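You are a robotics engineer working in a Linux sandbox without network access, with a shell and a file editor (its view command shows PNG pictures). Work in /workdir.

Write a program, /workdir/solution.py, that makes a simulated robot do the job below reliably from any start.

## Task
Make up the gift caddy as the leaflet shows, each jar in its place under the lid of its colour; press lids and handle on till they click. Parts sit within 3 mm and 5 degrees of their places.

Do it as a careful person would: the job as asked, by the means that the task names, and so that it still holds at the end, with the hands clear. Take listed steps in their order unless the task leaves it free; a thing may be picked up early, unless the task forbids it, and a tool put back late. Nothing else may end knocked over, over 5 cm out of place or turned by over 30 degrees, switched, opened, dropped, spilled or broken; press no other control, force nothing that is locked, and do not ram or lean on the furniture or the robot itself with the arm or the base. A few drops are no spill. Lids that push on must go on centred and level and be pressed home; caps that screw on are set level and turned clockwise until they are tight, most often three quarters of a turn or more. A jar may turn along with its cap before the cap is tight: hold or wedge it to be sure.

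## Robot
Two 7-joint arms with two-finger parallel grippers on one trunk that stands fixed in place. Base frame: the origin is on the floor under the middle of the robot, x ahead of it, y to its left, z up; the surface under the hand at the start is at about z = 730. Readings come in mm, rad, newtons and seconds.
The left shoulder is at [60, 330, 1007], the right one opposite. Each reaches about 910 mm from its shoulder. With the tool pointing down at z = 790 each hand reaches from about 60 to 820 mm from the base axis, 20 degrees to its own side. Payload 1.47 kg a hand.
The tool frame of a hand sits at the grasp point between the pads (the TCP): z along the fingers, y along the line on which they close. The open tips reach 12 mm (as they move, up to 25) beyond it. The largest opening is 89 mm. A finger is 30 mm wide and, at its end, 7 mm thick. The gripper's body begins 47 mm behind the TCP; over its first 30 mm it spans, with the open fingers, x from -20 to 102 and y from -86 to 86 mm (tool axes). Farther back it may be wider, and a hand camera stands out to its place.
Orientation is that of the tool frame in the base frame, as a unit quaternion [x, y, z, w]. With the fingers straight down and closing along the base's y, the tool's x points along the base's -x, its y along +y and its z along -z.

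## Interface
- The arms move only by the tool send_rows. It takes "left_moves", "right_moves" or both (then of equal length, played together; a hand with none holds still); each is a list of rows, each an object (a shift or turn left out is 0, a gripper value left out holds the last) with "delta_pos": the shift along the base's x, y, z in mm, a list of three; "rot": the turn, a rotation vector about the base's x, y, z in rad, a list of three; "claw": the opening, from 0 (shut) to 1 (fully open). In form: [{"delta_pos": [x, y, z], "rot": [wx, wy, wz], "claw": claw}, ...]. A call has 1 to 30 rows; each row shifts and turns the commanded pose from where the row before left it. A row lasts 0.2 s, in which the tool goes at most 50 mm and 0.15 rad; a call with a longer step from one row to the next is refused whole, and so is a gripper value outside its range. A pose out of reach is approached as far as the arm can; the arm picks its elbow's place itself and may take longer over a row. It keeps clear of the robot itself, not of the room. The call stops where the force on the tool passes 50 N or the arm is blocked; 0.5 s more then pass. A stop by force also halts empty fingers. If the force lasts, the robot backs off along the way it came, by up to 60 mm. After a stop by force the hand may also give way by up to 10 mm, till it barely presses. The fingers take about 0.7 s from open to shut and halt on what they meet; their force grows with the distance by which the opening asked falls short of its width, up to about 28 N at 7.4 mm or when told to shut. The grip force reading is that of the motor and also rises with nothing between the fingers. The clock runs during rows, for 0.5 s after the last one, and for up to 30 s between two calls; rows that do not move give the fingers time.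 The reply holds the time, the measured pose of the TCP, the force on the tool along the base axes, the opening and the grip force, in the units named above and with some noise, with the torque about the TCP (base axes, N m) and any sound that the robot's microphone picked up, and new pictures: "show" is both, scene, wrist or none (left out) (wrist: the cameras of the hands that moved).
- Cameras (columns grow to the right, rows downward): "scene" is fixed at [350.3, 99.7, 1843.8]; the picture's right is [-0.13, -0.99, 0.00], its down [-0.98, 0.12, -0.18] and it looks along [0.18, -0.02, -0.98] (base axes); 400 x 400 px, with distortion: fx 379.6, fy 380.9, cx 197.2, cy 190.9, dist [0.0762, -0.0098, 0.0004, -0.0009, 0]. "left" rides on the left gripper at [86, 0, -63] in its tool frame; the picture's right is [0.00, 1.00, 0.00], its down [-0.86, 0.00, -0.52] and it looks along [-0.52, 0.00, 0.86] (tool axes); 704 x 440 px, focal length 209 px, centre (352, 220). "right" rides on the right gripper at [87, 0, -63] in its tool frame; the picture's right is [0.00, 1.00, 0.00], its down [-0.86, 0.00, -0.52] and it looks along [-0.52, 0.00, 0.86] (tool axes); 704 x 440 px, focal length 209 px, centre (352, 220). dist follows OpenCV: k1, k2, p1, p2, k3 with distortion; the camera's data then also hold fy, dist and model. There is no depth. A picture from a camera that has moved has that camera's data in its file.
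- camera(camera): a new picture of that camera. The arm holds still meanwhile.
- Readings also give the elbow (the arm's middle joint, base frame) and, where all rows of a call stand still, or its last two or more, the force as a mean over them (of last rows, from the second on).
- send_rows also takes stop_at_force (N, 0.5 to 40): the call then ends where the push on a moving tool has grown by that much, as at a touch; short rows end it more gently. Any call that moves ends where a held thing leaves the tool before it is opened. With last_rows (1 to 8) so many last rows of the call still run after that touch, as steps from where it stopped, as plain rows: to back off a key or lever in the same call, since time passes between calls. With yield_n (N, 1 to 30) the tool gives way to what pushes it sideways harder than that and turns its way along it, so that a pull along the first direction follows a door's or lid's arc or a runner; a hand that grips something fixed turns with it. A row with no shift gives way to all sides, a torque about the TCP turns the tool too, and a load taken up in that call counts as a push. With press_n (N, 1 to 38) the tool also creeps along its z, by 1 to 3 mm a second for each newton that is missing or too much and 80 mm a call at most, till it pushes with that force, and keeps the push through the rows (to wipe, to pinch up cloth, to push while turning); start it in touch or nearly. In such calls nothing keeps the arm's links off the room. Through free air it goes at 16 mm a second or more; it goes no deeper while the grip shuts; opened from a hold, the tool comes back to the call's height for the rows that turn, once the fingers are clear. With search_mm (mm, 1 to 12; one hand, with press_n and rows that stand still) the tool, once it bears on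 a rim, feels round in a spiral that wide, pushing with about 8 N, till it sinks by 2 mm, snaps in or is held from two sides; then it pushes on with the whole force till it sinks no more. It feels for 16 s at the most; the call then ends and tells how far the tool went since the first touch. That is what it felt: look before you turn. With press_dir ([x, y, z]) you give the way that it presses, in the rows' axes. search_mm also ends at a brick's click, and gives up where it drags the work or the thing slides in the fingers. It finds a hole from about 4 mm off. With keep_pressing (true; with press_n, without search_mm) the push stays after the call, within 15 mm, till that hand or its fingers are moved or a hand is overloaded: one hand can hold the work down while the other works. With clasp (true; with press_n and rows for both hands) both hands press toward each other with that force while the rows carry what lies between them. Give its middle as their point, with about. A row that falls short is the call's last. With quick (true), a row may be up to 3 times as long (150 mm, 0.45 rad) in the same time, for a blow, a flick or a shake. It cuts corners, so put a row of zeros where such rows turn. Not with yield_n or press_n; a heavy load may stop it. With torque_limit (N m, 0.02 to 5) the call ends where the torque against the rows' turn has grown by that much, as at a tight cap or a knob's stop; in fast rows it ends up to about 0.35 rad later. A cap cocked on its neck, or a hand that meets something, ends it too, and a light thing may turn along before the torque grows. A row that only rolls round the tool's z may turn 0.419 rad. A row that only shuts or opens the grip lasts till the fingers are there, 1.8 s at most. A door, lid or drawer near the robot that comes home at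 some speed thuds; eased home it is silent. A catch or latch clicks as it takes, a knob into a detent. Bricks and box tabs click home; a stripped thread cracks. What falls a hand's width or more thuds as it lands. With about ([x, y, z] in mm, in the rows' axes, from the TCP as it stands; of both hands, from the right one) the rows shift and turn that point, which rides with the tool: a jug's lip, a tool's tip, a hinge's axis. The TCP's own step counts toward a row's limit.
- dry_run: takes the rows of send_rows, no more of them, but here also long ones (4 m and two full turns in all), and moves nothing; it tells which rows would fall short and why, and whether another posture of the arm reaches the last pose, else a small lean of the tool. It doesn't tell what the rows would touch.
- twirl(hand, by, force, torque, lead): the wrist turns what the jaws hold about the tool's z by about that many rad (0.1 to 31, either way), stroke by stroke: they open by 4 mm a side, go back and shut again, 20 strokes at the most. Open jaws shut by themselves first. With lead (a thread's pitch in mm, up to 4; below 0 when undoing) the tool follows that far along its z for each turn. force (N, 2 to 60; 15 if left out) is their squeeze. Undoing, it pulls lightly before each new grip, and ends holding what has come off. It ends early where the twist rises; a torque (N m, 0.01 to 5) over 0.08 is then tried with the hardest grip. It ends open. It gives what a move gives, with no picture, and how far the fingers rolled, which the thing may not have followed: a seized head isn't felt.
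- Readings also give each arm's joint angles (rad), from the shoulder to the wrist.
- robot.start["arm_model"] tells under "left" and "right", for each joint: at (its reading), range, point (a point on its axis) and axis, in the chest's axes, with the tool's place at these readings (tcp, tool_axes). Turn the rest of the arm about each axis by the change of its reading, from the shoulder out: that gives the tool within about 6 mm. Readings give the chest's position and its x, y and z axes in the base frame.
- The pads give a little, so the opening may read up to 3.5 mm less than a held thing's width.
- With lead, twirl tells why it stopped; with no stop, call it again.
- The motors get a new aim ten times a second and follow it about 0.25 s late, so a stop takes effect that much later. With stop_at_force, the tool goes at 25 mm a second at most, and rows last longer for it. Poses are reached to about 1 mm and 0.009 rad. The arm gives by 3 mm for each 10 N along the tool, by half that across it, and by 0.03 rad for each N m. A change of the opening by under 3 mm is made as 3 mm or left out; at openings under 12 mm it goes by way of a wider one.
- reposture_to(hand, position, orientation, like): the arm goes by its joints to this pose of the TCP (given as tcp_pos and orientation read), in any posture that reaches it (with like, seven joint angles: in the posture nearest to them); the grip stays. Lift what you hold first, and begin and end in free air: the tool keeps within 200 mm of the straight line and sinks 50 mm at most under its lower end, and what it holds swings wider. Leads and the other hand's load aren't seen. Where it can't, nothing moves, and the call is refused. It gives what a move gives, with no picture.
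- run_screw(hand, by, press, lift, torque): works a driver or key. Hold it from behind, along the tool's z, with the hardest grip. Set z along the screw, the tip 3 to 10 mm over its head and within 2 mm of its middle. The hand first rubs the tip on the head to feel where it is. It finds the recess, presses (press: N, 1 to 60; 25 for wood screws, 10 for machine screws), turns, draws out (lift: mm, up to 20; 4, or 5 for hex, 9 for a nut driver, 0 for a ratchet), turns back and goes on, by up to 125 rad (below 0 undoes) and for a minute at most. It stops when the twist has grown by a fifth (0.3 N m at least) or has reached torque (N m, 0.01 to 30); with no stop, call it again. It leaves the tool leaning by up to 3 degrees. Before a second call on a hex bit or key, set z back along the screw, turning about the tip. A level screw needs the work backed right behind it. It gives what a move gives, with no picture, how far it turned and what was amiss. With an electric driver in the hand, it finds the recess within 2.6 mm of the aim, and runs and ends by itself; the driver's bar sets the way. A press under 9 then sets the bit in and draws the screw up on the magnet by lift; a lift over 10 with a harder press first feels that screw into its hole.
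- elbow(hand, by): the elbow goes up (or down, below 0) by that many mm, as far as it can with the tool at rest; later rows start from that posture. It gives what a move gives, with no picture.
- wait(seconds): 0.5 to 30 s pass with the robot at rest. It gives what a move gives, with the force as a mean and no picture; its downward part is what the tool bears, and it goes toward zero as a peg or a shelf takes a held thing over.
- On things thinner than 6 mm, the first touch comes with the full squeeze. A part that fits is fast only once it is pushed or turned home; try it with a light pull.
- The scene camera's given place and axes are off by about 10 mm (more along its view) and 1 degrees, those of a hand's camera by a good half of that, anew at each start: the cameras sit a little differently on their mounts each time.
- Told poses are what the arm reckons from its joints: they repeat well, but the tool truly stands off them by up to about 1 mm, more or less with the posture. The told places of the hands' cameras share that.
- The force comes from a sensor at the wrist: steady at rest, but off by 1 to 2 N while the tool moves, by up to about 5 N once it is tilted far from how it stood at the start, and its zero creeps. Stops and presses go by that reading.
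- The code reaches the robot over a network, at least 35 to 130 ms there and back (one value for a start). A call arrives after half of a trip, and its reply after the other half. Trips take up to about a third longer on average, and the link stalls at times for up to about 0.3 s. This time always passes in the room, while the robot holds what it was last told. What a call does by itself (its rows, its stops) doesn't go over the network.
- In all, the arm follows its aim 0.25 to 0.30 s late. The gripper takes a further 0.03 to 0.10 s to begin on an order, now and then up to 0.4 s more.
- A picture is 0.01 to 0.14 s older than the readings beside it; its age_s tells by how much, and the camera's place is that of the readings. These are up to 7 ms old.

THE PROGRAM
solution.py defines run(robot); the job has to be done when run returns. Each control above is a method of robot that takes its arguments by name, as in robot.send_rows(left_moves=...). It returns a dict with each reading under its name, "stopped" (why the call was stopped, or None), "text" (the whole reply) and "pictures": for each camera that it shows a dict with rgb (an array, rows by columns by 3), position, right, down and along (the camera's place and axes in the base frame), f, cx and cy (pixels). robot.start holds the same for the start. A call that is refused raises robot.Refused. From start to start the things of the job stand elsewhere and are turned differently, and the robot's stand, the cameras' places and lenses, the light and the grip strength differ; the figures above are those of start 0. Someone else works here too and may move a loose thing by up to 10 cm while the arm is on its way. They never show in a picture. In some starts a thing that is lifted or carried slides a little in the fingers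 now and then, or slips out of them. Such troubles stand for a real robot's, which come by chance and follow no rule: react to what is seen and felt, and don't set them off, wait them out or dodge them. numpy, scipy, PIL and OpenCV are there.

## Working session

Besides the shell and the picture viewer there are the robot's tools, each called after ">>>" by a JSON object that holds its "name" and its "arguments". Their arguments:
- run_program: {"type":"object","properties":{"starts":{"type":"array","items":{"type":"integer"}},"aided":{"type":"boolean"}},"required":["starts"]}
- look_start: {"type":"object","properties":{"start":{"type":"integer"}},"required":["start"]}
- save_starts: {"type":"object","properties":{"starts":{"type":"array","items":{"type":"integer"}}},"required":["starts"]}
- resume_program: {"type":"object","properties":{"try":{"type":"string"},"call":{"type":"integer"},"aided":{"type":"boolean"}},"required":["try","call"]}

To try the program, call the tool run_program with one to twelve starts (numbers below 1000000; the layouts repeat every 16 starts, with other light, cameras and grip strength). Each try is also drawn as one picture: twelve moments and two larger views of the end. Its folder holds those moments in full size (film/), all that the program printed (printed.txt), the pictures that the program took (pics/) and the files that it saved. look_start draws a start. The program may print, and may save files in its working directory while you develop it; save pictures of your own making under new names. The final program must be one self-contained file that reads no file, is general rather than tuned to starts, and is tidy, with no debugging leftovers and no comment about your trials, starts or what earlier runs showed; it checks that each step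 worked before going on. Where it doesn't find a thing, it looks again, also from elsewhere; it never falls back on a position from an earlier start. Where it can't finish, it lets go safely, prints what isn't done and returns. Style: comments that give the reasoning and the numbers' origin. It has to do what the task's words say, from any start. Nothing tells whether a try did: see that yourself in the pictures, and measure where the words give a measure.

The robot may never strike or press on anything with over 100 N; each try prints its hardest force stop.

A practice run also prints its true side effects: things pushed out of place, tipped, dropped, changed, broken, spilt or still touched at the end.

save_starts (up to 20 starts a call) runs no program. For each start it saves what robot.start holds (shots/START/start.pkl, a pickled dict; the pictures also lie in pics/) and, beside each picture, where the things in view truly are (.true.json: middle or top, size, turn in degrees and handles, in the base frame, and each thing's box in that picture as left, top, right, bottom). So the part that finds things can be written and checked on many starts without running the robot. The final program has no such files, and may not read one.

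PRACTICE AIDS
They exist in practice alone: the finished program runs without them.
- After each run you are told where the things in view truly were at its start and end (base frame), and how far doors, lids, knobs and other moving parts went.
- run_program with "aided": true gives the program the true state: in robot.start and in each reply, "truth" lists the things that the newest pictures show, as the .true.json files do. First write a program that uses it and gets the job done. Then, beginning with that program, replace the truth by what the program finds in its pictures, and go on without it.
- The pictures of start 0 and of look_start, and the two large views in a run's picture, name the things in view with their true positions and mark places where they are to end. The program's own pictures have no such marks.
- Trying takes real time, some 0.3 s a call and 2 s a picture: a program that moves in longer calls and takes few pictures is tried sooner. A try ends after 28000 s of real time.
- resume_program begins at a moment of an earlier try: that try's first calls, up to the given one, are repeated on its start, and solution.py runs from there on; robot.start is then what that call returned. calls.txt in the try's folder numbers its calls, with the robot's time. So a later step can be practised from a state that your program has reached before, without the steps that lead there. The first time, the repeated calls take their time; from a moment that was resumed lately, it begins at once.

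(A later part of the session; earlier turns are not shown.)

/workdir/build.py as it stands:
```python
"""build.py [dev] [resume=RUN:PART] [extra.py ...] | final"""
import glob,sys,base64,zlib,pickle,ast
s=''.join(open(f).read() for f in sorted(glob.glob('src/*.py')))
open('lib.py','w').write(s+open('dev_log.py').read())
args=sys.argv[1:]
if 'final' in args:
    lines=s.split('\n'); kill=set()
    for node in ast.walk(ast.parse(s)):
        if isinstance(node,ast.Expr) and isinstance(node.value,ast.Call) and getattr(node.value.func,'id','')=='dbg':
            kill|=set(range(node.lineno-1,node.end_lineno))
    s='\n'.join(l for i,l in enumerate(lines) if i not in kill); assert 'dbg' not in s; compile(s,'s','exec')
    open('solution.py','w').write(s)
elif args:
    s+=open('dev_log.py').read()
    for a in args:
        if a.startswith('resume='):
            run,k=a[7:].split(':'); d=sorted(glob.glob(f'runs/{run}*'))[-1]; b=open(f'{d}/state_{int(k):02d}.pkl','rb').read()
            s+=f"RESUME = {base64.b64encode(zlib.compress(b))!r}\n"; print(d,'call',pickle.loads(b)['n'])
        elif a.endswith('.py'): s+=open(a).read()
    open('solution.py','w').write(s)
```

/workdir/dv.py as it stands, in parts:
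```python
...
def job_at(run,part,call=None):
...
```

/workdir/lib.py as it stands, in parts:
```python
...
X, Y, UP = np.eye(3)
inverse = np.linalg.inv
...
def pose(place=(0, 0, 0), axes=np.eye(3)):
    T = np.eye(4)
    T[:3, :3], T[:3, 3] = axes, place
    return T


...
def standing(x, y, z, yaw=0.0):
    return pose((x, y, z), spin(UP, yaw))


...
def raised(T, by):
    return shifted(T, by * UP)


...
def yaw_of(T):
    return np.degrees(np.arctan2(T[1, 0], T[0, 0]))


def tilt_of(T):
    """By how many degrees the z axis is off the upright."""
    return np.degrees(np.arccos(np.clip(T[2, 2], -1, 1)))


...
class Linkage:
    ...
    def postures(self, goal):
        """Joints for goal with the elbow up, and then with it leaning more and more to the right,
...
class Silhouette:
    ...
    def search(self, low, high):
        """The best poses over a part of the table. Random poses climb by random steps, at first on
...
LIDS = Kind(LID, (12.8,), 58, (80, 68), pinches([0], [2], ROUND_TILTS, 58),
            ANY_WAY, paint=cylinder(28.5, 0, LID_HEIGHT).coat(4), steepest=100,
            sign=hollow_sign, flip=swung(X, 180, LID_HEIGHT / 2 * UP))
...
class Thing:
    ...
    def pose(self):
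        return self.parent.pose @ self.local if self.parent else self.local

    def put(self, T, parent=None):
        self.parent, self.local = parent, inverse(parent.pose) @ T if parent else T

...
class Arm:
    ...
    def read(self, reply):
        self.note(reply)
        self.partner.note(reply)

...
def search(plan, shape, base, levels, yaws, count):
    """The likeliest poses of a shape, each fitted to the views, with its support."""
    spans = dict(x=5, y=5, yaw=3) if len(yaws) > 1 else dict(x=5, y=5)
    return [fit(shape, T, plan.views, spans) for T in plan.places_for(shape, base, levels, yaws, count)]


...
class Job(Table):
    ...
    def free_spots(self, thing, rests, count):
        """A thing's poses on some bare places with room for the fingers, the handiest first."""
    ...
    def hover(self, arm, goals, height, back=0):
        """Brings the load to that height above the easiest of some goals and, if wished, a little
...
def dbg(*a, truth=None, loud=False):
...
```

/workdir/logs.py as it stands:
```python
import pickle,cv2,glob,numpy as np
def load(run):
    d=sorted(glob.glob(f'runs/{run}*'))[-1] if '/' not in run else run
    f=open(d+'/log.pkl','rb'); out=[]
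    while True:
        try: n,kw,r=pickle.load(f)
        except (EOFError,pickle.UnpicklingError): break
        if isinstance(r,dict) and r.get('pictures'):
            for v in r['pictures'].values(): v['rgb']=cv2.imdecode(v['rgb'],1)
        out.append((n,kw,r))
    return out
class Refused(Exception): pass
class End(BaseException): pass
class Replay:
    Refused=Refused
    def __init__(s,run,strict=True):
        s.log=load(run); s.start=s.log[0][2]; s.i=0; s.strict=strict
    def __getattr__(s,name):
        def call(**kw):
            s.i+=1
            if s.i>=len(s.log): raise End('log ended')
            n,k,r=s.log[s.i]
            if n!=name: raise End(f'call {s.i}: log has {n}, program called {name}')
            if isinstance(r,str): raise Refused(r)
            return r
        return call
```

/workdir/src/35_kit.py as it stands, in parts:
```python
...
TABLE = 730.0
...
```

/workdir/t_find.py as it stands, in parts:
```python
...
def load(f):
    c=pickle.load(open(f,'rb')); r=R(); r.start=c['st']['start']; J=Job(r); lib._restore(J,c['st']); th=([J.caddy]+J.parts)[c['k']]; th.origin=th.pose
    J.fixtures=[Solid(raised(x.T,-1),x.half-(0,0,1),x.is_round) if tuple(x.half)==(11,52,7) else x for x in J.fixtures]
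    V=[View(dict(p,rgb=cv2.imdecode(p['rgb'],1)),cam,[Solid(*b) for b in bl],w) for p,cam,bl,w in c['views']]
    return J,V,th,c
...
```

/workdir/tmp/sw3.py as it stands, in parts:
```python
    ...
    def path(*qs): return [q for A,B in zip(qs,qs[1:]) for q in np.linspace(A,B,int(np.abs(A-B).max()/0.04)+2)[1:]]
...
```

View /workdir/tmp/v.png

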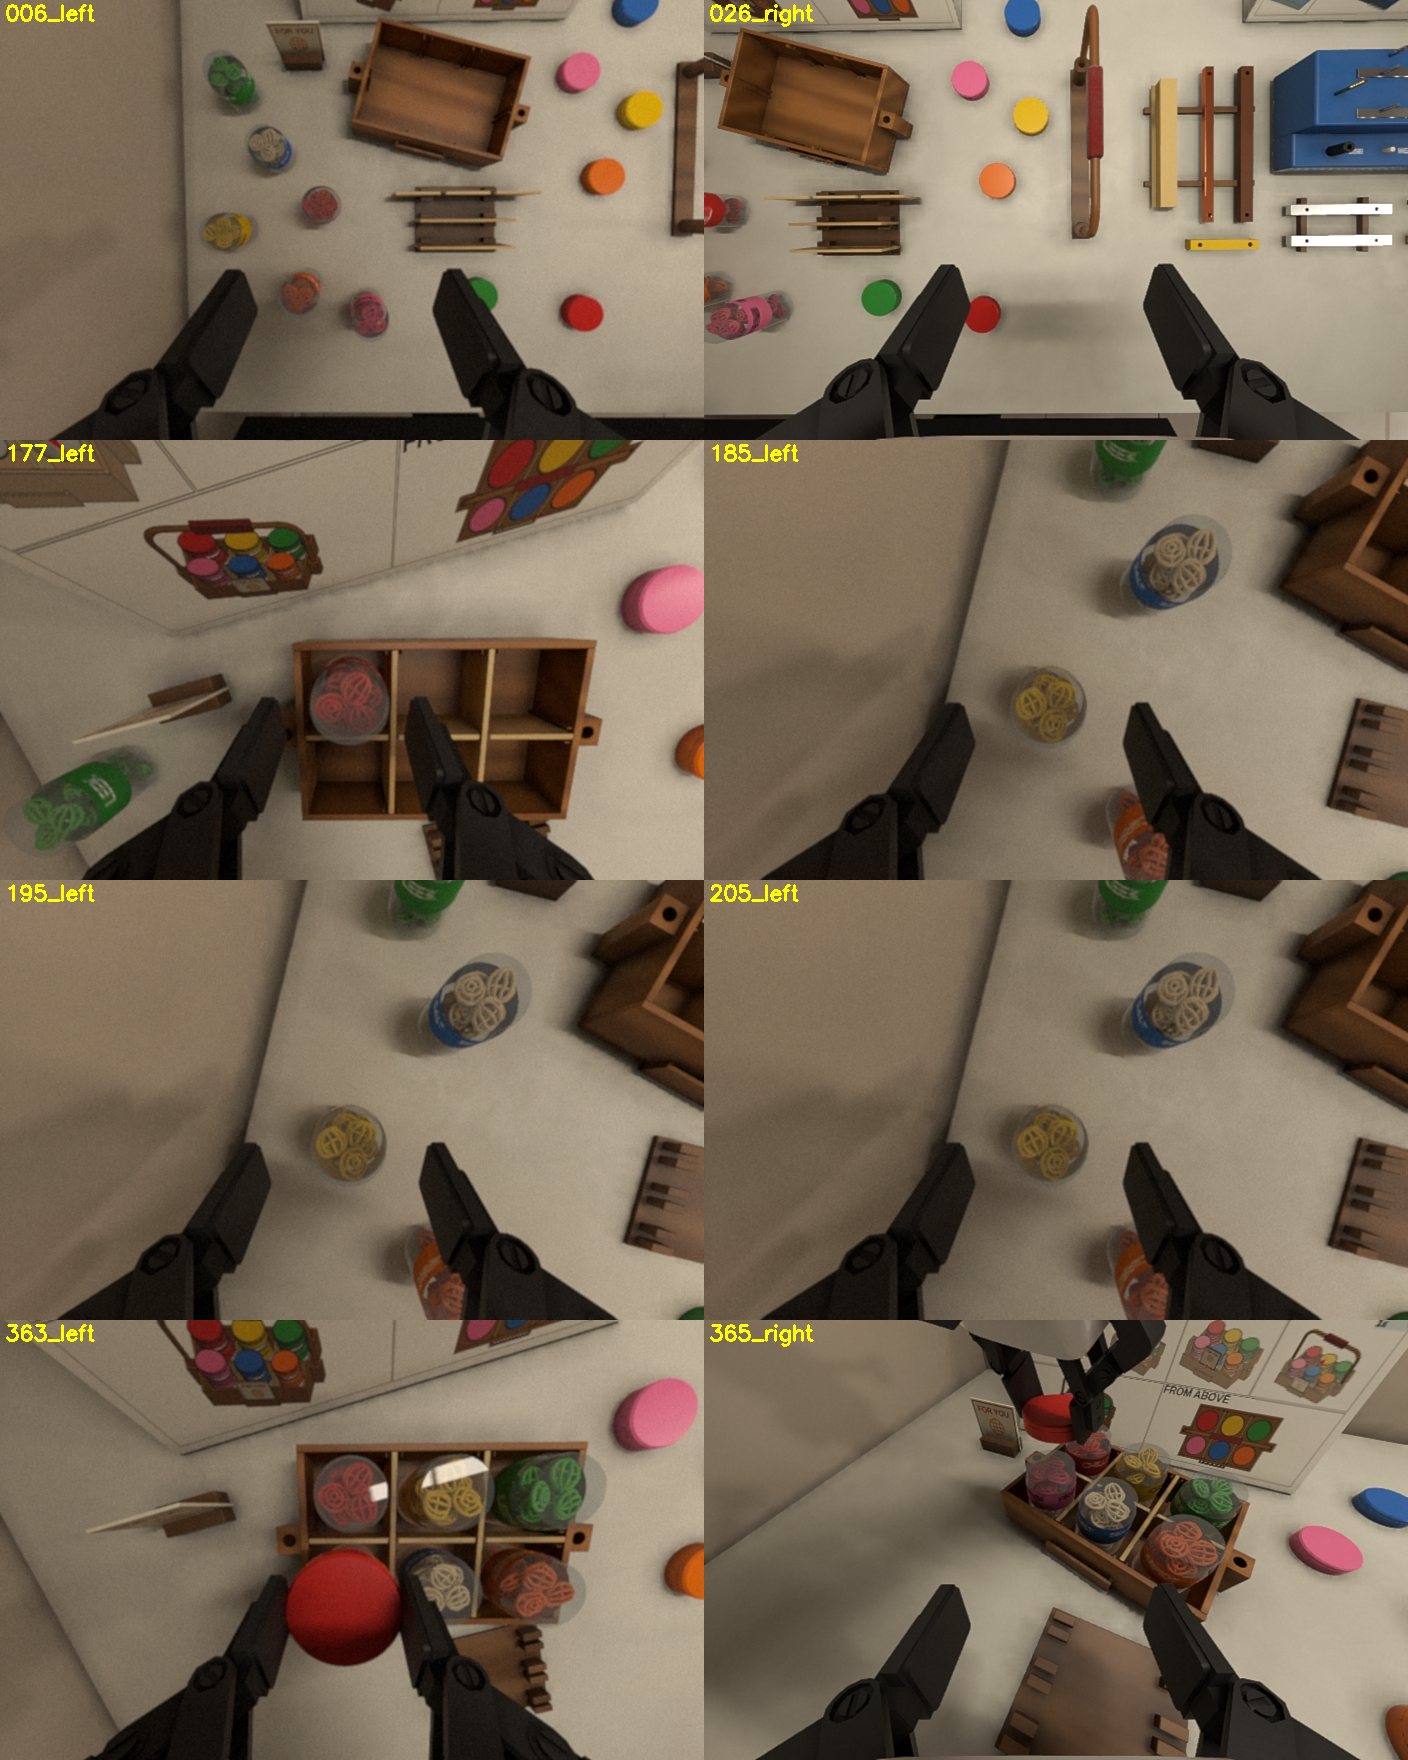

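>>> {"name": "run_program", "arguments": {"starts": [94], "aided": true}}

```text
start 94: the program ran to its end; ended at 1436 s after 644 calls; force stops 0; side effects: none; picture: runs/045_start94/film.png
truly, at the start (base frame, mm): gift caddy middle [733.0, 122.0, 753.0], turned -105.0 degrees; long divider middle [590.0, 80.0, 754.0], turned -90.0 degrees; short divider middle [510.0, 80.0, 754.0], turned -90.0 degrees; short divider middle [550.0, 80.0, 754.0], turned -90.0 degrees; red cracker jar middle [573.0, 292.0, 765.0], turned 87.0 degrees; yellow cracker jar middle [536.0, 431.0, 765.0], turned -161.0 degrees; green cracker jar middle [754.0, 421.0, 765.0], turned 136.0 degrees; pink cracker jar middle [411.0, 224.0, 765.0], turned 113.0 degrees; blue cracker jar middle [656.0, 367.0, 765.0], turned 68.0 degrees; orange cracker jar middle [445.0, 325.0, 765.0], turned 159.0 degrees; gift card middle [810.0, 325.0, 768.0], turned -90.0 degrees; red jar lid middle [396.0, -126.0, 737.0], turned -172.0 degrees; yellow jar lid middle [721.0, -210.0, 737.0], turned -84.0 degrees; green jar lid middle [426.0, 43.0, 737.0], turned 0.0 degrees; pink jar lid middle [781.0, -111.0, 737.0], turned -133.0 degrees; blue jar lid middle [885.0, -198.0, 737.0], turned -55.0 degrees
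truly, at the end (base frame, mm): gift caddy middle [732.0, 119.0, 753.0], turned -105.0 degrees; long divider middle [736.0, 118.0, 756.0], turned -105.0 degrees; short divider middle [726.0, 84.0, 756.0], turned -15.0 degrees; short divider middle [745.0, 153.0, 756.0], turned -15.0 degrees; red cracker jar middle [790.0, 180.0, 771.0], turned 71.0 degrees; yellow cracker jar middle [771.0, 110.0, 771.0], turned -146.0 degrees; green cracker jar middle [753.0, 40.0, 771.0], turned 75.0 degrees; pink cracker jar middle [721.0, 197.0, 771.0], turned 112.0 degrees; blue cracker jar middle [702.0, 129.0, 771.0], turned 99.0 degrees; orange cracker jar middle [683.0, 57.0, 771.0], turned 113.0 degrees; gift card middle [659.0, 137.0, 768.0], turned -105.0 degrees; red jar lid middle [790.0, 180.0, 803.0], turned 39.0 degrees; yellow jar lid middle [771.0, 110.0, 803.0], turned -24.0 degrees; green jar lid middle [753.0, 40.0, 803.0], turned -15.0 degrees; pink jar lid middle [721.0, 197.0, 803.0], turned -104.0 degrees; blue jar lid middle [702.0, 129.0, 803.0], turned -25.0 degrees
Trying again: the yellow jar has been moved.
Trying again: the yellow jar has been moved.
Trying again: the yellow jar has been moved.
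Trying again: the yellow jar has been moved.
Trying again: the blue jar slipped out of the fingers.
Trying again: the red lid caught on the jar's rim.
Trying again: the red lid caught on the jar's rim.
Trying again: the red lid caught on the jar's rim.
Trying again: the red lid caught on the jar's rim.
Trying again: the red lid caught on the jar's rim.
Trying again: the red lid caught on the jar's rim.
Trying again: the red lid caught on the jar's rim.
Trying again: the red lid caught on the jar's rim.
Trying again: the red lid caught on the jar's rim.
644 t1436 cpu 220
```

```bash
cd /workdir && sed -n 1,16p runs/045_start94/dbg.txt | cut -c1-190; grep -n "yellow jar\|green jar" runs/045_start94/dbg.txt | grep -v candidate | cut -c1-150 | head -40
```

```text
 33    66 caddy [ 737.8  121.8  730. ] 164.9 0.48
 33    66 dividers [ 550.1   79.9  734. ] -90.0 0.58
 33    66 handle [ 660.2 -289.9  734. ] 0.0 0.63
 33    66 card [ 809.3  326.   734. ] 89.9 0.49
 33    66 [('red', 573, 292), ('blue', 656, 367)]
 33    66 [('red', 396, -126), ('yellow', 722, -210), ('green', 425, 43), ('pink', 783, -112), ('blue', 888, -198), ('orange', 618, -155)]
 63   138 caddy [ 737.9  122.2  730. ] 164.9 0.41
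 63   138 dividers [ 550.1   80.2  734. ] -89.9 0.5
 63   138 handle [ 660.5 -289.7  734. ] 0.0 0.6
 63   138 card [ 809.5  326.1  734. ] 89.9 0.49
 63   138 [('red', 573, 292), ('yellow', 535, 430), ('green', 753, 423), ('pink', 410, 223), ('blue', 656, 367), ('orange', 444, 323)]
 63   138 [('red', 396, -125), ('yellow', 723, -209), ('green', 425, 44), ('pink', 784, -110), ('blue', 888, -198), ('orange', 618, -154)]
 63   138 handle: right cost 32.5 tilt 55 x -42 yaw 0 -> 77 [ 0.1  0.2  0.1  2.5  0.3 -0.6 -0.2]
 63   138 long divider: right cost 22.5 tilt 36 x -67 yaw 90 -> 75 [ 0.3  0.6  0.1  1.8  0.8  0.7 -1.8]
 66   166   fit long divider: 0.86 [ 0.  -0.7  0. ] [ 0.  0.  0.]  ERR [ 0.3 -0.5  0. ]
 68   170   gripped 3.9 [ 0.2 -0.  -0.3] [ 0.1 -0.1  0. ]
103:151   378 yellow jar: left cost 19.8 tilt 30 x -5 yaw 15 -> 30 [ 0.   0.1 -0.3  2.6 -0.4 -0.1  0.4]
104:154   384   fit yellow jar: 0.35 [ 1.1  2.1  0. ] [ 0.  0.  0.]  ERR [ 0.3  1.5  0. ]
105:154   384 TROUBLE the yellow jar has been moved
106:154   384 find again yellow jar
133:159   392   merits yellow jar [0.24, 0.25, 0.26, 0.42, 0.43]  ERR [-2.9  1.   0. ]
134:159   392 found yellow jar 0 [ 533.  432.  730.]  ERR [-2.9  1.   0. ]
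135:159   392 yellow jar: left cost 19.8 tilt 30 x -5 yaw 15 -> 30 [ 0.   0.1 -0.3  2.6 -0.4 -0.1  0.4]
136:163   405   fit yellow jar: 0.39 [ 3.2  0.6  0. ] [ 0.  0. -0.]  ERR [ 0.3  1.6  0. ]
137:163   405 TROUBLE the yellow jar has been moved
138:163   405 find again yellow jar
154:168   414   merits yellow jar [0.09, 0.42]  ERR [-3.   1.3  0. ]
155:168   414 found yellow jar 0 [ 533.  432.  730.]  ERR [-3.   1.3  0. ]
156:168   414 yellow jar: left cost 19.8 tilt 30 x -5 yaw 15 -> 30 [ 0.   0.1 -0.3  2.6 -0.4 -0.1  0.4]
157:172   425   fit yellow jar: 0.37 [ 3.2  0.4  0. ] [ 0.  0.  0.]  ERR [ 0.1  1.7  0. ]
158:172   425 TROUBLE the yellow jar has been moved
159:172   425 find again yellow jar
189:177   434   merits yellow jar [0.08, 0.21, 0.23, 0.29]  ERR [-0.3 -1.   7.7]
211:191   468   merits yellow jar [0.3, 0.3, 0.31, 0.31, 0.31]  ERR [  51.2 -825.9    0. ]
225:198   499   merits yellow jar []
245:212   536   merits yellow jar [0.34, 0.64]  ERR [-0.5  5.7  0. ]
271:217   550   merits yellow jar [0.15, 0.2, 0.23, 0.42, 0.42]  ERR [-2.9  0.7  0. ]
272:217   550 found yellow jar 0 [ 533.  432.  730.]  ERR [-2.9  0.7  0. ]
273:217   550 yellow jar: left cost 19.8 tilt 30 x -5 yaw 15 -> 30 [ 0.   0.1 -0.3  2.6 -0.4 -0.1  0.4]
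274:221   564   fit yellow jar: 0.34 [ 2.9  0.7  0. ] [ 0.  0. -0.]  ERR [ 0.   1.4  0. ]
275:221   564 TROUBLE the yellow jar has been moved
276:221   564 find again yellow jar
305:226   572   merits yellow jar [0.12, 0.13, 0.18, 0.42, 0.42]  ERR [-2.7  0.9  0. ]
306:226   572 found yellow jar 0 [ 533.  432.  730.]  ERR [-2.7  0.9  0. ]
307:226   572 yellow jar: left cost 19.8 tilt 30 x -5 yaw 15 -> 30 [ 0.   0.1 -0.3  2.6 -0.4 -0.1  0.4]
308:230   586   fit yellow jar: 0.41 [ 2.8  0.9  0. ] [ 0.  0.  0.]  ERR [ 0.1  1.8  0. ]
314:239   606   fit yellow jar: 0.39 [-2.  -0.6  0. ] [ 0.  0.  0.]  ERR [-1.3  0.   0. ]
316:243   614   fit yellow jar: 0.32 [ 0.8 -0.   0. ] [ 0.  0.  0.]  ERR [ 2.   0.5  0. ]
317:243   614 green jar: left cost 20.0 tilt 30 x -5 yaw 0 -> -60 [-0.2  0.6  0.   1.8  0.2  0.3 -0.3]
318:246   620   fit green jar: 0.42 [ 1.5 -0.5  0. ] [ 0.  0.  0.]  ERR [ 0.4  1.1  0. ]
324:255   640   fit green jar: 0.44 [-0.1  0.4  0. ] [ 0.  0. -0.]  ERR [-0.6  0.8  0. ]
505:478  1143   fit yellow jar: 0.57 [-0.7 -0.6  0. ] [ 0.  0.  0.]  ERR [ 0.4  1.1  0. ]
525:504  1188   fit green jar: 0.60 [ 0.7  0.1  0. ] [ 0.  0.  0.]  ERR [ 0.4  1.2  0. ]
```

```bash
cd /workdir && n=$(grep -n "red lid: " runs/045_start94/dbg.txt | head -1 | cut -d: -f1); sed -n "$n,+95p" runs/045_start94/dbg.txt | cut -c1-170
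```

```text
333   833 red lid: left cost 11.7 tilt 22 x -2 yaw -45 -> -15 [ 1.   0.4 -0.1  2.2 -0.2  0.2  0.3]
338   841   fit red lid: 0.73 [ 0.8  0.8  0. ] [ 0.  0.  0.]  ERR [ 1.3  1.5  0. ]
340   846   gripped 57.3 [-0.9  0.  -0.2] [ 0.5  0.  -0.1]
342   852   in hand 1 0.67 0.63  [ 1.7 -0.5  3.5]  ERR [-0.8  0.5  0.7]
342   852   fit caddy: 0.61 [ 1.7  0.5  0. ] [ 0.   0.   0.2]  ERR [ 2.6  0.8  0. ]
342   852   fit red jar: 0.39 [ 0.1 -2.   0. ] [ 0.  0.  0.]  ERR [ 1.6  1.5  0. ]
344   858   lowered [ 0.6 -0.1 11.9] [-0.4  0.1  0.6] True
344   858 TROUBLE the red lid caught on the jar's rim
349   868   in hand 2 0.5 0.56  [ 0.7 -0.2  2. ]  ERR [-0.6  0.5  0.7]
349   868   held  ERR [ 0.4  0.2  2.6]
349   868   fit caddy: 0.45 [-0.4  0.2  0. ] [ 0.   0.   0.1]  ERR [ 2.2  1.   0. ]
349   868   fit red jar: 0.49 [ 0.3 -2.6  0. ] [ 0.  0. -0.]  ERR [ 1.4  1.2  0. ]
351   874   lowered [-0.4 -0.2 11.9] [-0.2 -0.5  0.4] True
351   874 TROUBLE the red lid caught on the jar's rim
354   883   lowered [ 1.3 -0.8  1.7] [-0.2  0.   0.1] True
357   886   fit red lid: 0.83 [-0.   0.4  0. ] [ 0.  0. -0.]  ERR [ 0.3  1.5  0. ]
357   886 red lid: left cost 11.4 tilt 22 x -2 yaw -15 -> -15 [ 0.1  0.4  0.   2.2  0.1  0.1 -0.2]
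362   898   fit red lid: 0.74 [-0.   0.1  0. ] [ 0.  0.  0.]  ERR [ 0.3  1.6  0. ]
364   902   gripped 57.6 [ 0.3 -0.  -0.2] [ 0.1  0.5  0.1]
366   906   in hand 1 0.67 0.68  [ 1.2 -0.3  2. ]  ERR [-0.4  0.5  0.2]
366   906   fit caddy: 0.61 [ 0.2  0.   0. ] [ 0.   0.  -0.1]  ERR [ 2.4  1.   0. ]
366   906   fit red jar: 0.41 [-0.2  0.5  0. ] [ 0.  0.  0.]  ERR [ 1.4  1.6  0. ]
368   912   lowered [-0.1 -0.5 10.7] [ 0.2 -0.1  0.5] True
368   912 TROUBLE the red lid caught on the jar's rim
373   922   in hand 2 0.53 0.54  [ 0.2 -0.   1.6]  ERR [-0.4  0.6  0.7]
373   922   held  ERR [-0.3  0.6  2.2]
373   922   fit caddy: 0.48 [-1.1  0.2  0. ] [ 0.   0.  -0.1]  ERR [ 1.3  1.3  0. ]
373   922   fit red jar: 0.51 [ 1.   0.1  0. ] [ 0.  0. -0.]  ERR [ 1.5  1.8  0. ]
375   928   lowered [ 0.8 -1.  12. ] [-0.3 -0.3  0.7] True
375   928 TROUBLE the red lid caught on the jar's rim
378   937   lowered [ 1.2  0.   1. ] [-0.1  0.1  0. ] True
381   940   fit red lid: 0.81 [-0.8 -0.   0. ] [ 0.  0. -0.]  ERR [ 0.5  1.   0. ]
381   940 red lid: left cost 11.4 tilt 22 x -2 yaw -15 -> -15 [ 0.1  0.4  0.   2.2  0.1  0.1 -0.2]
386   952   fit red lid: 0.70 [ 0.   0.3  0. ] [ 0.  0.  0.]  ERR [ 0.5  1.3  0. ]
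388   956   gripped 57.9 [ 0.2 -0.   0. ] [ 0.3  0.   0.2]
390   960   in hand 1 0.66 0.65  [ 1.2 -0.3  2. ]  ERR [-0.2  0.1 -0. ]
390   960   fit caddy: 0.60 [ 1.1 -0.2  0. ] [ 0.   0.   0.2]  ERR [ 2.4  1.   0. ]
390   960   fit red jar: 0.39 [-0.8 -0.1  0. ] [ 0.  0. -0.]  ERR [ 1.5  1.7  0. ]
392   966   lowered [ 0.3 -0.  11. ] [ 0.  -0.2  1.2] True
392   966 TROUBLE the red lid caught on the jar's rim
397   976   in hand 2 0.59 0.57  [ 0.2 -0.1  1.8]  ERR [-0.1  0.9  0.8]
397   976   held  ERR [ 0.1  0.8  2.5]
397   976   fit caddy: 0.43 [-0.8  0.2  0. ] [ 0.   0.  -0.1]  ERR [ 1.6  1.2  0. ]
397   976   fit red jar: 0.51 [ 0.7 -0.   0. ] [ 0.  0. -0.]  ERR [ 1.6  1.7  0. ]
399   982   lowered [ 0.7 -0.7 12.6] [-0.4  0.   0.8] True
399   982 TROUBLE the red lid caught on the jar's rim
402   991   lowered [-0.5  1.1  1.1] [-0.6 -0.1  0.2] True
405   994   fit red lid: 0.76 [ 0.   0.1  0. ] [ 0.  0. -0.]  ERR [-0.5  1.2  0. ]
405   994 red lid: left cost 11.4 tilt 22 x -2 yaw -15 -> -15 [ 0.1  0.4  0.   2.2  0.2  0.1 -0.2]
410  1005   fit red lid: 0.70 [-0.   0.2  0. ] [ 0.  0. -0.]  ERR [-0.5  1.4  0. ]
412  1010   gripped 57.3 [-0.2  0.   0.4] [-0.1  0.3  0.4]
414  1014   in hand 1 0.69 0.74  [ 1.7 -0.4  2.3]  ERR [-1.   0.3  0.6]
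414  1014   fit caddy: 0.60 [ 0.9 -0.3  0. ] [ 0.   0.   0.1]  ERR [ 2.5  0.9  0. ]
414  1014   fit red jar: 0.36 [-0.7  0.1  0. ] [ 0.  0. -0.]  ERR [ 1.7  1.6  0. ]
416  1020   lowered [  0.2   0.3  10.3] [ 0.2 -0.2  0.6] True
416  1020 TROUBLE the red lid caught on the jar's rim
421  1030   in hand 2 0.62 0.6  [ 0.8 -0.2  1.8]  ERR [-1.   0.4  0.5]
421  1030   held  ERR [-0.   0.2  2.3]
421  1030   fit caddy: 0.43 [-1.   0.4  0. ] [ 0.   0.  -0.2]  ERR [ 1.6  1.2  0. ]
421  1030   fit red jar: 0.51 [ 0.8  0.   0. ] [ 0.  0. -0.]  ERR [ 1.7  1.8  0. ]
423  1036   lowered [ 0.5 -1.  11.9] [-0.8 -0.3  0.5] True
423  1036 TROUBLE the red lid caught on the jar's rim
426  1045   lowered [ 0.9  0.3  1. ] [-0.6 -0.2  0.7] True
429  1048   fit red lid: 0.80 [-0.1  0.5  0. ] [ 0.  0. -0.]  ERR [-0.2  1.8  0. ]
429  1048 red lid: left cost 11.4 tilt 22 x -2 yaw -15 -> -15 [ 0.1  0.4  0.   2.2  0.2  0.1 -0.2]
434  1059   fit red lid: 0.67 [ 0.   0.1  0. ] [ 0.  0.  0.]  ERR [-0.1  1.9  0. ]
436  1064   gripped 57.3 [ 0.2  0.  -0.1] [ 0.1  0.   0.2]
438  1068   in hand 1 0.66 0.72  [ 0.9 -0.2  2.7]  ERR [-0.4  0.3  1.1]
438  1068   fit caddy: 0.61 [ 1.2 -0.4  0. ] [ 0.   0.   0.1]  ERR [ 2.8  0.9  0. ]
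438  1068   fit red jar: 0.33 [-0.8  0.1  0. ] [ 0.  0.  0.]  ERR [ 2.   1.7  0. ]
440  1074   lowered [  1.3   0.3  10.9] [-0.1 -0.2  1. ] True
440  1074 TROUBLE the red lid caught on the jar's rim
445  1085   in hand 2 0.63 0.62  [ 0.3 -0.1  1.7]  ERR [ 0.1  0.5  0.3]
445  1085   held  ERR [ 0.3  0.5  1.9]
445  1085   fit caddy: 0.48 [-0.4  0.   0. ] [ 0.   0.   0.1]  ERR [ 2.4  0.9  0. ]
445  1085   fit red jar: 0.53 [ 0.2 -0.   0. ] [ 0.  0.  0.]  ERR [ 1.7  1.7  0. ]
447  1092   lowered [ 0.1 -0.9  4.2] [ 0.1  0.2  0.4] True
448  1093    press [ 0.  -0.3  3.6] [-0.6  0.2 -0.2] False
449  1094    press [-1.  -0.1  6.9] [-0.1  0.2 -0.3] False
450  1095    press [-0.6 -0.1  9.7] [-0.5  0.2 -0.6] False
451  1096    press [-1.6  0.2 12.7] [-0.4  0.1 -0.6] False
452  1096    [heard] snap
452  1096    press [-3.   0.4 16.4] [-0.5  0.3 -1.8] True
456  1102   fit caddy: 0.56 [-1.4 -1.   0. ] [ 0.   0.  -0.1]  ERR [ 1.  -0.1  0. ]
456  1102   fit red lid: 0.30 [-0.6  1.8  0. ] [ 0.  0. -0.]  ERR [-1.7  0.   0. ]
456  1102   miss [-0.8  1.8 -0. ] True  ERR [-2.5  1.8  0. ]
462  1112   fit caddy: 0.52 [ 0.1 -0.   0. ] [ 0.  0. -0.]  ERR [ 1.1 -0.1  0. ]
462  1112   fit red lid: 0.37 [ 0.9 -1.2  0. ] [ 0.  0.  0.]  ERR [-0.5 -0.4  0. ]
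462  1112   miss [-0.9  1.2 -0. ] True  ERR [-1.4  0.8  0. ]
468  1123   fit caddy: 0.55 [ 0.1 -0.3  0. ] [ 0.   0.   0.1]  ERR [ 1.2 -0.4  0. ]
468  1123   fit red lid: 0.36 [ 0.1  0.6  0. ] [ 0.  0.  0.]  ERR [-0.2 -0.8  0. ]
468  1123   miss [-0.1 -0.6 -0. ] True  ERR [-0.3 -1.5  0. ]
468  1123 yellow lid: right cost 17.3 tilt 46 x -11 yaw -30 -> 30 [ 0.5  0.7 -0.2  1.8 -1.3  0.5  2. ]
474  1134   fit yellow lid: 0.72 [-1.4 -0.1  0. ] [ 0.  0.  0.]  ERR [ 0.6  0.4  0. ]
476  1138   gripped 57.3 [-0.2  0.   0.2] [ 0.2 -0.2 -0.2]
478  1143   in hand 1 0.83 0.84  [-0.1 -0.1  2.6]  ERR [-0.2  0.6 -0.2]
```

```bash
cd /workdir && sed -n 1,60p src/35_kit.py; tail -14 runs/044_start94/calls.txt; cat > tmp/s94.py <<'E'
import sys,json; sys.path.insert(0,'.')
from dv import *
import time
J,L=job_at('045_start94',9)
p=json.load(open('runs/044_start94/pics/363_left.json')); s=L[0][2]; arm=J.arms[0]
def cam(p): return pose(p['position'],Rotation.from_matrix(np.c_[p['right'],p['down'],p['along']]).as_matrix())
p0=json.load(open('runs/044_start94/pics/000_left.json'))
T0=pose(s['left_tcp_pos'],Rotation.from_quat(s['left_orientation']).as_matrix()); told=inverse(T0)@cam(p0)
for n in ('338','354','358','363'):
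    T=cam(json.load(open(f'runs/044_start94/pics/{n}_left.json')))@inverse(told); print(n,T[:3,3],180-tilt_of(T),yaw_of(T))
for n in ('365',):
    print(json.load(open(f'runs/044_start94/pics/{n}_right.json'))['position'])
E
python build.py; OMP_NUM_THREADS=1 python tmp/s94.py
```

```text
# ---------------------------------------------------------------- the kit
# Each thing's frame has its origin in the middle of its underside, z up. Flat parts and the handle
# run along their x. The caddy's x points away from its card pocket. Sizes are measured on the parts.

TABLE = 730.0
STAND_FLOOR = 4.0       # dividers, card and handle wait in stands, this far above the table


def plate(length, thick, height, notches=(), from_top=True, printed=()):
    """A flat part on edge; each notch is 5 mm wide and reaches half way through its height."""
    a, b = length / 2, thick / 2
    ends = [-a] + [x + side * 2.5 for x in notches for side in (-1, 1)] + [a]
    cut, whole = (height, 0) if from_top else (0, height)
    edges = [line((x, -b, z), (x, b, z), spacing=1) for x in (-a, a) for z in (0, height)]
    for y in (-b, b):
        edges += [line((-a, y, cut), (-a, y, whole), (a, y, whole), (a, y, cut))]
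        edges += [line((x0, y, cut), (x1, y, cut)) for x0, x1 in zip(ends[::2], ends[1::2])]
        edges += [line((x, y, cut), (x, y, height / 2)) for x in ends[1:-1]]
    return Shape([box((-a, a), (-b, b), (0, height))], edges + list(printed))


def block(x, y, z):
    """A box with all its edges."""
    posts = [line((i, j, z[0]), (i, j, z[1])) for i in x for j in y]
    return Shape([box(x, y, z)], posts + [rectangle(x, y, level) for level in z])


LONG_DIVIDER = plate(210, 4, 40, (-36, 36))
SHORT_DIVIDER = plate(138, 4, 40, (0,), from_top=False)
RACK_POSTS = 12.0
RACK = Shape([box((-65, 65), (-55, 55), (-STAND_FLOOR, 0))]
             + [box((s * 40, s * 62), (-52, 52), (0, RACK_POSTS)) for s in (1, -1)],
             [rectangle((-65, 65), (-55, 55), -2)])
RACK_SLOTS = (LONG_DIVIDER, pose((0, 40, 0))), (SHORT_DIVIDER, pose()), (SHORT_DIVIDER, pose((0, -40, 0)))
CARD = plate(70, 3, 68)                         # printed on its -y face
CARD_STAND = block((-30, 30), (-12, 12), (-STAND_FLOOR, 14.5))

FLOOR, RIM = 6.0, 46.0                          # heights of the caddy's floor and of its walls
SOCKET_Y, SOCKET_TOP = 123.0, 40.0
POCKET_FLOOR, POCKET_TOP = 4.0, 20.0
CADDY = Shape(
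    [box((-76, 76), (-112, 112), (0, FLOOR))]
    + [box((s * 70, s * 76), (-112, 112), (0, RIM)) for s in (1, -1)]
    + [box((-76, 76), (s * 106, s * 112), (0, RIM)) for s in (1, -1)]
    + [box((-11, 11), (s * 112, s * 134), (0, SOCKET_TOP)) for s in (1, -1)]
    + [box((-84, -81), (-40, 40), (0, POCKET_TOP))],
    [rectangle((-76, 76), (-112, 112), RIM), rectangle((-70, 70), (-106, 106), RIM),
     rectangle((-76, 76), (-112, 112), 0, spacing=6)]
    + [line((x, y, 0), (x, y, RIM)) for x in (-76, 76) for y in (-112, 112)]
    + [line((-11, s * 112, SOCKET_TOP), (-11, s * 134, SOCKET_TOP), (11, s * 134, SOCKET_TOP),
            (11, s * 112, SOCKET_TOP)) for s in (1, -1)]
    + [circle(5.8, SOCKET_TOP, y=s * SOCKET_Y) for s in (1, -1)])

JAR_RADIUS, JAR_HEIGHT = 27.2, 70.0
BAND = (31.0, 56.5)                             # the coloured label round the clear jar
LYING_JAR = Shape([cylinder(JAR_RADIUS, 0, 58), cylinder(24.3, 58, JAR_HEIGHT)],
                  [circle(JAR_RADIUS, z) for z in BAND] + [rod(JAR_RADIUS, (0, 0, BAND[0]), (0, 0, BAND[1]))],
                  [cylinder(JAR_RADIUS, BAND[0], BAND[1] - 0.5)])
322 799.7 s send_rows
323 803.0 s send_rows
324 806.4 s send_rows
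325 809.6 s send_rows
326 812.8 s send_rows
327 815.9 s send_rows
328 818.9 s send_rows
329 825.3 s send_rows
330 827.9 s send_rows
331 828.9 s send_rows
332 830.2 s send_rows
333 831.8 s send_rows
334 833.5 s reposture_to
335 837.3 s reposture_to
338 [ 396.  -125.9  802.4] 21.745201387927125 -45.3476642717384
354 [524.3  -8.8 809.5] 6.917362483261883 -96.83116798859236
358 [727.1 194.4 865.7] 22.08765164440362 -15.119270997374029
363 [728.5 194.4 865.3] 21.664397555255476 -14.944491495033404
[556.8, 121.3, 953.4]
```

```bash
cd /workdir && cat >> tmp/s94.py <<'E'
right=J.arms[1]; pr0=json.load(open('runs/044_start94/pics/000_right.json'))
toldr=inverse(pose(s['right_tcp_pos'],Rotation.from_quat(s['right_orientation']).as_matrix()))@cam(pr0)
lid=J.lids[0]; J.caddy.put(standing(732,118,TABLE,-15))
g=[g for g in LIDS.grasps if abs(180-tilt_of(g)-22)<1][-1]
J.travel=lambda a,w: print('   way to',w.down[-1][:3,3])
for rpose in ('watch','rest'):
  for dz in (0,1.8,2.5):
    arm.pose=raised(T,25); arm.joints=next(arm.linkage.postures(arm.pose)); arm.opening=57.3
    lid.parent,lid.local,arm.load=arm,inverse(g)@pose(dz*UP),lid
    right.pose=cam(json.load(open('runs/044_start94/pics/365_right.json')))@inverse(toldr) if rpose=='watch' else right.rest
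    right.joints=next(right.linkage.postures(right.pose)); right.opening=88.8
    for n in (4,10):
        sp=J.free_spots(lid,lid.kind.rests,n); print(rpose,dz,n,[tuple(t[:2,3].astype(int).tolist()) for t in sp])
        try: J.hover(arm,sp,30)
        except Trouble as e: print('   ',e)
E
OMP_NUM_THREADS=1 timeout 550 python tmp/s94.py | tail -24; sed -n 60,90p src/35_kit.py
```

```text
watch 0 4 [(550, 210), (490, 210), (580, 240), (610, 240)]
   way to [609.1 241.5 787.5]
watch 0 10 [(550, 210), (490, 210), (580, 240), (610, 240), (550, 270), (460, 240), (610, 270), (400, 180), (520, 300), (490, 300)]
   way to [548.3 270.5 787.5]
watch 1.8 4 [(550, 210), (490, 210), (580, 240), (610, 240)]
   way to [609.1 241.5 785.7]
watch 1.8 10 [(550, 210), (490, 210), (580, 240), (610, 240), (550, 270), (460, 240), (610, 270), (400, 180), (520, 300), (490, 300)]
   way to [548.3 270.5 785.7]
watch 2.5 4 [(550, 210), (490, 210), (580, 240), (610, 240)]
   way to [609.1 241.5 785. ]
watch 2.5 10 [(550, 210), (490, 210), (580, 240), (610, 240), (550, 270), (460, 240), (610, 270), (400, 180), (520, 300), (490, 300)]
   way to [548.3 270.5 785. ]
rest 0 4 [(550, 210), (490, 210), (580, 240), (610, 240)]
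   way to [488.3 210.5 787.5]
rest 0 10 [(550, 210), (490, 210), (580, 240), (610, 240), (550, 270), (460, 240), (610, 270), (400, 180), (520, 300), (490, 300)]
   way to [488.3 210.5 787.5]
rest 1.8 4 [(550, 210), (490, 210), (580, 240), (610, 240)]
   way to [488.3 210.5 785.7]
rest 1.8 10 [(550, 210), (490, 210), (580, 240), (610, 240), (550, 270), (460, 240), (610, 270), (400, 180), (520, 300), (490, 300)]
   way to [488.3 210.5 785.7]
rest 2.5 4 [(550, 210), (490, 210), (580, 240), (610, 240)]
   way to [488.3 210.5 785. ]
rest 2.5 10 [(550, 210), (490, 210), (580, 240), (610, 240), (550, 270), (460, 240), (610, 270), (400, 180), (520, 300), (490, 300)]
   way to [488.3 210.5 785. ]
                  [cylinder(JAR_RADIUS, BAND[0], BAND[1] - 0.5)])
# Its clear rim and foot show only from above.
JAR, UPTURNED_JAR = (Shape(LYING_JAR.solids, [LYING_JAR.edges, circle(radius, z, spacing=2)], LYING_JAR.opaque)
                     for radius, z in ((24.3, JAR_HEIGHT), (27, 0)))
CRACKERS = cylinder(16, 57, 58).coat(4, [2])    # where its filling is seen from above, either way up

# A lid is 58 by 14 mm; its edges are rounded, so its outline lies a little inside that.
LID_HEIGHT = 14.0
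LID = Shape([cylinder(28.2, 0, 13)], [circle(28.8, 12.8, spacing=2), circle(28.3, 0)])

BAR = 135.5                                     # height of the handle's grip


def bow(bend=34.5, wire=4.8):
    """The handle's two bent rods, each from a foot up and over to the grip."""
    arc = [(SOCKET_Y - bend + bend * np.cos(a), 0, BAR - bend + bend * np.sin(a)) for a in np.linspace(0, np.pi / 2, 5)]
    half = np.array([(SOCKET_Y, 0, 0), *arc, (43, 0, BAR)])
    sides = half, half * (-1, 1, 1)
    solids = [tube(wire, a, b) for side in sides for a, b in zip(side, side[1:])]
    edges = [rod(wire, *side) for side in sides] + [circle(wire, 0, x=side[0, 0], spacing=1.5) for side in sides]
    return Shape(solids, edges)


HANDLE = bow() + block((-43, 43), (-7.7, 7.7), (BAR - 7.7, BAR + 7.7))
HANDLE_STAND = Shape(
    [box((-140, 140), (-15, 15), (-STAND_FLOOR, 0))] + [tube(12, (x, 0, 0), (x, 0, 35.5)) for x in (-123, 123)],
    [rectangle((-140, 140), (-15, 15), -2)] + [circle(11.8, 35.5, x=x) for x in (-123, 123)])

# The leaflet's board stands in its frame's x-z plane and leans back with it.
LEAFLET = Shape([box((-213, 213), (-3, 8), (0, 480))], [line((-210, 0, 300), (-210, 0, 4), (210, 0, 4), (210, 0, 300))])
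BEHIND_LEAFLET = box((-195, 195), (7, 100), (0, 480))     # less the few mm by which its pose may be off
```

```bash
cd /workdir && cat > tmp/rim.py <<'E'
import sys,re,glob; sys.path.insert(0,'.')
import logs,numpy as np,pickle
np.set_printoptions(precision=3,suppress=True,linewidth=200)
for d in sorted(glob.glob('runs/0[34]*')):
    try: lines=open(d+'/dbg.txt').read().split('\n')
    except OSError: continue
    hits=[(i,l) for i,l in enumerate(lines) if "caught on the jar" in l and 'TROUBLE' in l]
    if not hits: continue
    L=logs.load(d)
    if L[0][2]['t']>1: continue
    for i,l in hits:
        n=int(l.split()[0]); col=l.split('the ')[1].split()[0]; kw,r=L[n][1:]; s='left' if 'left_moves' in kw else 'right'; p=L[n-1][2]
        F=np.subtract(r[s+'_force'],p[s+'_force']); M=np.subtract(r[s+'_wrist_torque'],p[s+'_wrist_torque'])
        tr=lambda r,k: next((np.array(t['centre']) for t in r.get('truth') or [] if k in t['name']),None)
        a,b=tr(r,col+' jar lid'),tr(r,col+' cracker')
        print(d[5:],n,col,s,'F',F,'M',M,'lid-jar',None if a is None or b is None else a-b, 'tcp-jar', None if b is None else np.array(r[s+'_tcp_pos'])-b,(r['stopped'] or '')[:90])
E
python tmp/rim.py
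```

```text
031_start40 276 blue right F [ 0.2  0.1 -0.2] M [0.   0.03 0.01] lid-jar [ 2.  1. 42.] tcp-jar [-1.8 -2.3 62.7] stopped in row 5 (right hand): the force on the tool changed by as much as was asked; the 
031_start42 231 yellow right F [0.2 0.4 0.3] M [-0.07  0.05 -0.01] lid-jar [ 3.  1. 42.] tcp-jar [-3.4 -4.6 62.1] stopped in row 6 (right hand): the force on the tool changed by as much as was asked; the 
032_start46 291 pink right F [-0.3 -0.1  0.9] M [-0.01  0.02 -0.01] lid-jar [ 3.  2. 42.] tcp-jar [-3.3 -6.6 61.4] stopped in row 5 (right hand): the force on the tool changed by as much as was asked; the 
032_start49 288 pink left F [-0.4  0.4  0.5] M [-0.01  0.06 -0.01] lid-jar [ 1.  0. 41.] tcp-jar [ 0.5  0.5 56.9] stopped in row 5 (left hand): the force on the tool changed by as much as was asked; the c
032_start55 312 pink right F [ 0.   0.  -0.1] M [ 0.    0.   -0.02] lid-jar [ 2.  1. 42.] tcp-jar [-2.8 -3.  62.8] stopped in row 5 (right hand): the force on the tool changed by as much as was asked; the 
045_start94 344 red left F [-0.2 -0.3  1.2] M [ 0.01 -0.01  0.01] lid-jar [ 3.  3. 43.] tcp-jar [ 1.3  3.7 64.5] stopped in row 4 (left hand): the force on the tool changed by as much as was asked; the c
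045_start94 351 red left F [ 0.1 -0.4  0.2] M [-0.06 -0.01 -0.01] lid-jar [ 1.  1. 42.] tcp-jar [-1.2  1.7 62.5] stopped in row 4 (left hand): the force on the tool changed by as much as was asked; the c
045_start94 368 red left F [0.1 0.1 0.3] M [-0.05  0.02 -0.01] lid-jar [ 2.  1. 42.] tcp-jar [-0.4  1.5 62.9] stopped in row 4 (left hand): the force on the tool changed by as much as was asked; the c
045_start94 375 red left F [-0.1 -0.8  0.5] M [0.   0.05 0.02] lid-jar [ 2.  1. 42.] tcp-jar [ 0.4  1.2 62.7] stopped in row 4 (left hand): the force on the tool changed by as much as was asked; the c
045_start94 392 red left F [-0.2  0.   1. ] M [-0.07 -0.01 -0.02] lid-jar [ 2.  2. 42.] tcp-jar [-0.2  2.2 63.4] stopped in row 5 (left hand): the force on the tool changed by as much as was asked; the c
045_start94 399 red left F [-0.4 -0.2  0.9] M [ 0.03 -0.03  0.02] lid-jar [ 3.  1. 42.] tcp-jar [ 0.2  1.6 63.3] stopped in row 4 (left hand): the force on the tool changed by as much as was asked; the c
045_start94 416 red left F [-0.1 -0.4  0.4] M [0.   0.01 0.02] lid-jar [ 2.  2. 42.] tcp-jar [ 0.2  2.5 63.2] stopped in row 6 (left hand): the force on the tool changed by as much as was asked; the c
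045_start94 423 red left F [-0.7  0.2  0.3] M [-0.05 -0.07 -0.01] lid-jar [ 2.  1. 42.] tcp-jar [-0.7  1.7 62.9] stopped in row 4 (left hand): the force on the tool changed by as much as was asked; the c
045_start94 440 red left F [-0.2 -0.3  1.3] M [-0.03  0.   -0.01] lid-jar [ 3.  2. 42.] tcp-jar [ 1.3  2.5 63.2] stopped in row 5 (left hand): the force on the tool changed by as much as was asked; the c
```

```bash
cd /workdir && cat > tmp/rim2.py <<'E'
import sys,re,glob; sys.path.insert(0,'.')
import numpy as np,pickle
from scipy.spatial.transform import Rotation
np.set_printoptions(precision=2,suppress=True,linewidth=200)
def load(d):
    f=open(d+'/log.pkl','rb'); out=[]
    while True:
        try: n,kw,r=pickle.load(f)
        except Exception: return out
        if isinstance(r,dict): r.pop('pictures',None)
        out.append((n,kw,r))
R=[]
for d in sorted(glob.glob('runs/0[234]*')):
    try: lines=open(d+'/dbg.txt').read().split('\n')
    except OSError: continue
    if int(d[5:8])<27: continue
    L=load(d)
    if L[0][2]['t']>1 or not L[0][2].get('truth'): continue
    for i,l in enumerate(lines[1:-1],1):
        m=re.search(r'fit (\w+) jar',lines[i-1])
        if 'lowered' in l and m and 'caddy' in lines[i-2]:
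            n=int(l.split()[0]); col=m.group(1); kw,r=L[n-1][1:]; s='left' if 'left_moves' in kw else 'right'
            tr=lambda r,k: next((np.array(t['centre']) for t in r.get('truth') or [] if k in t['name']),None)
            a,b=tr(r,col+' jar lid'),tr(r,col+' cracker')
            if a is None or b is None or np.linalg.norm((a-b)[:2])>9: continue
            A=Rotation.from_quat(r[s+'_orientation']).as_matrix(); y=A[:2,1]/np.linalg.norm(A[:2,1]); x=np.array([y[1],-y[0]])
            e=(a-b)[:2]; err=[float(v) for v in lines[i-1].split('ERR [')[1].strip(']').split()]
            drift=np.subtract(L[n][2][s+'_tcp_pos'],r[s+'_tcp_pos'])[:2]
            R.append((s=='left',e@x,e@y,*e,'caught' in lines[i+1],int(d.split('start')[1]),err[:2]@x,err[:2]@y,*drift))
R=np.array(R); print(len(R))
for side in (0,1):
    S=R[(R[:,0]==side)&(R[:,6]!=94)]; print('left' if side else 'right',len(S),'hand frame',S[:,1:3].mean(0),S[:,1:3].std(0),'base',S[:,3:5].mean(0),S[:,3:5].std(0),'jar err',S[:,7:9].mean(0),S[:,7:9].std(0),'drift',S[:,9:].mean(0),S[:,9:].std(0))
r=np.hypot(R[:,3],R[:,4])
for v in np.unique(r.round(1)): k=r.round(1)==v; print(v,k.sum(),R[k,5].sum())
print(R[R[:,5]==1])
E
python tmp/rim2.py
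```

```text
119
right 37 hand frame [-0.74  0.19] [1.04 0.64] base [0.68 0.32] [0.84 0.9 ] jar err [-0.22  0.32] [0.77 0.95] drift [-0.02  0.08] [0.58 0.68]
left 68 hand frame [-0.25  0.03] [0.83 0.61] base [ 0.1  -0.15] [0.71 0.77] jar err [-0.07  0.07] [0.63 0.65] drift [0.19 0.01] [0.55 0.61]
0.0 31 0.0
1.0 45 1.0
1.4 23 0.0
2.0 2 0.0
2.2 8 4.0
2.8 5 4.0
3.6 3 3.0
4.2 1 1.0
4.5 1 1.0
[[ 0.   -2.12  0.7   2.    1.    1.   40.   -1.06  0.35  0.1   0.6 ]
 [ 0.   -2.83 -0.01  2.    2.    1.   42.   -0.35  0.07  0.7  -0.6 ]
 [ 0.   -4.24 -0.    3.    3.    1.   46.   -2.19  1.77  0.8  -1.1 ]
 [ 1.   -0.97 -0.26  1.    0.    1.   49.    0.25 -0.55 -0.1   0.2 ]
 [ 0.   -2.12  0.71  2.    1.    1.   55.    0.35  0.07 -0.3   0.4 ]
 [ 1.   -0.89 -4.38  2.    4.    1.   94.   -1.15 -1.87  1.1  -0.3 ]
 [ 1.   -0.47 -2.19  1.    2.    1.   94.   -1.05 -1.51  0.2  -0.4 ]
 [ 1.   -1.68 -1.48  2.    1.    1.   94.   -0.95 -1.9   0.   -0.4 ]
 [ 1.   -1.43 -2.44  2.    2.    1.   94.   -0.99 -2.12  0.1  -0.7 ]
 [ 1.   -2.37 -2.72  3.    2.    1.   94.   -1.   -2.03 -0.7  -0.3 ]
 [ 1.   -1.43 -2.44  2.    2.    1.   94.   -1.11 -2.05  0.1  -0.7 ]
 [ 1.   -2.38 -2.71  3.    2.    1.   94.   -1.22 -1.99 -0.5  -0.2 ]
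 [ 1.   -1.41 -2.45  2.    2.    1.   94.   -1.17 -2.18  0.5  -0.9 ]
 [ 1.   -1.15 -3.42  2.    3.    1.   94.   -1.49 -2.16  0.8  -0.4 ]]
```

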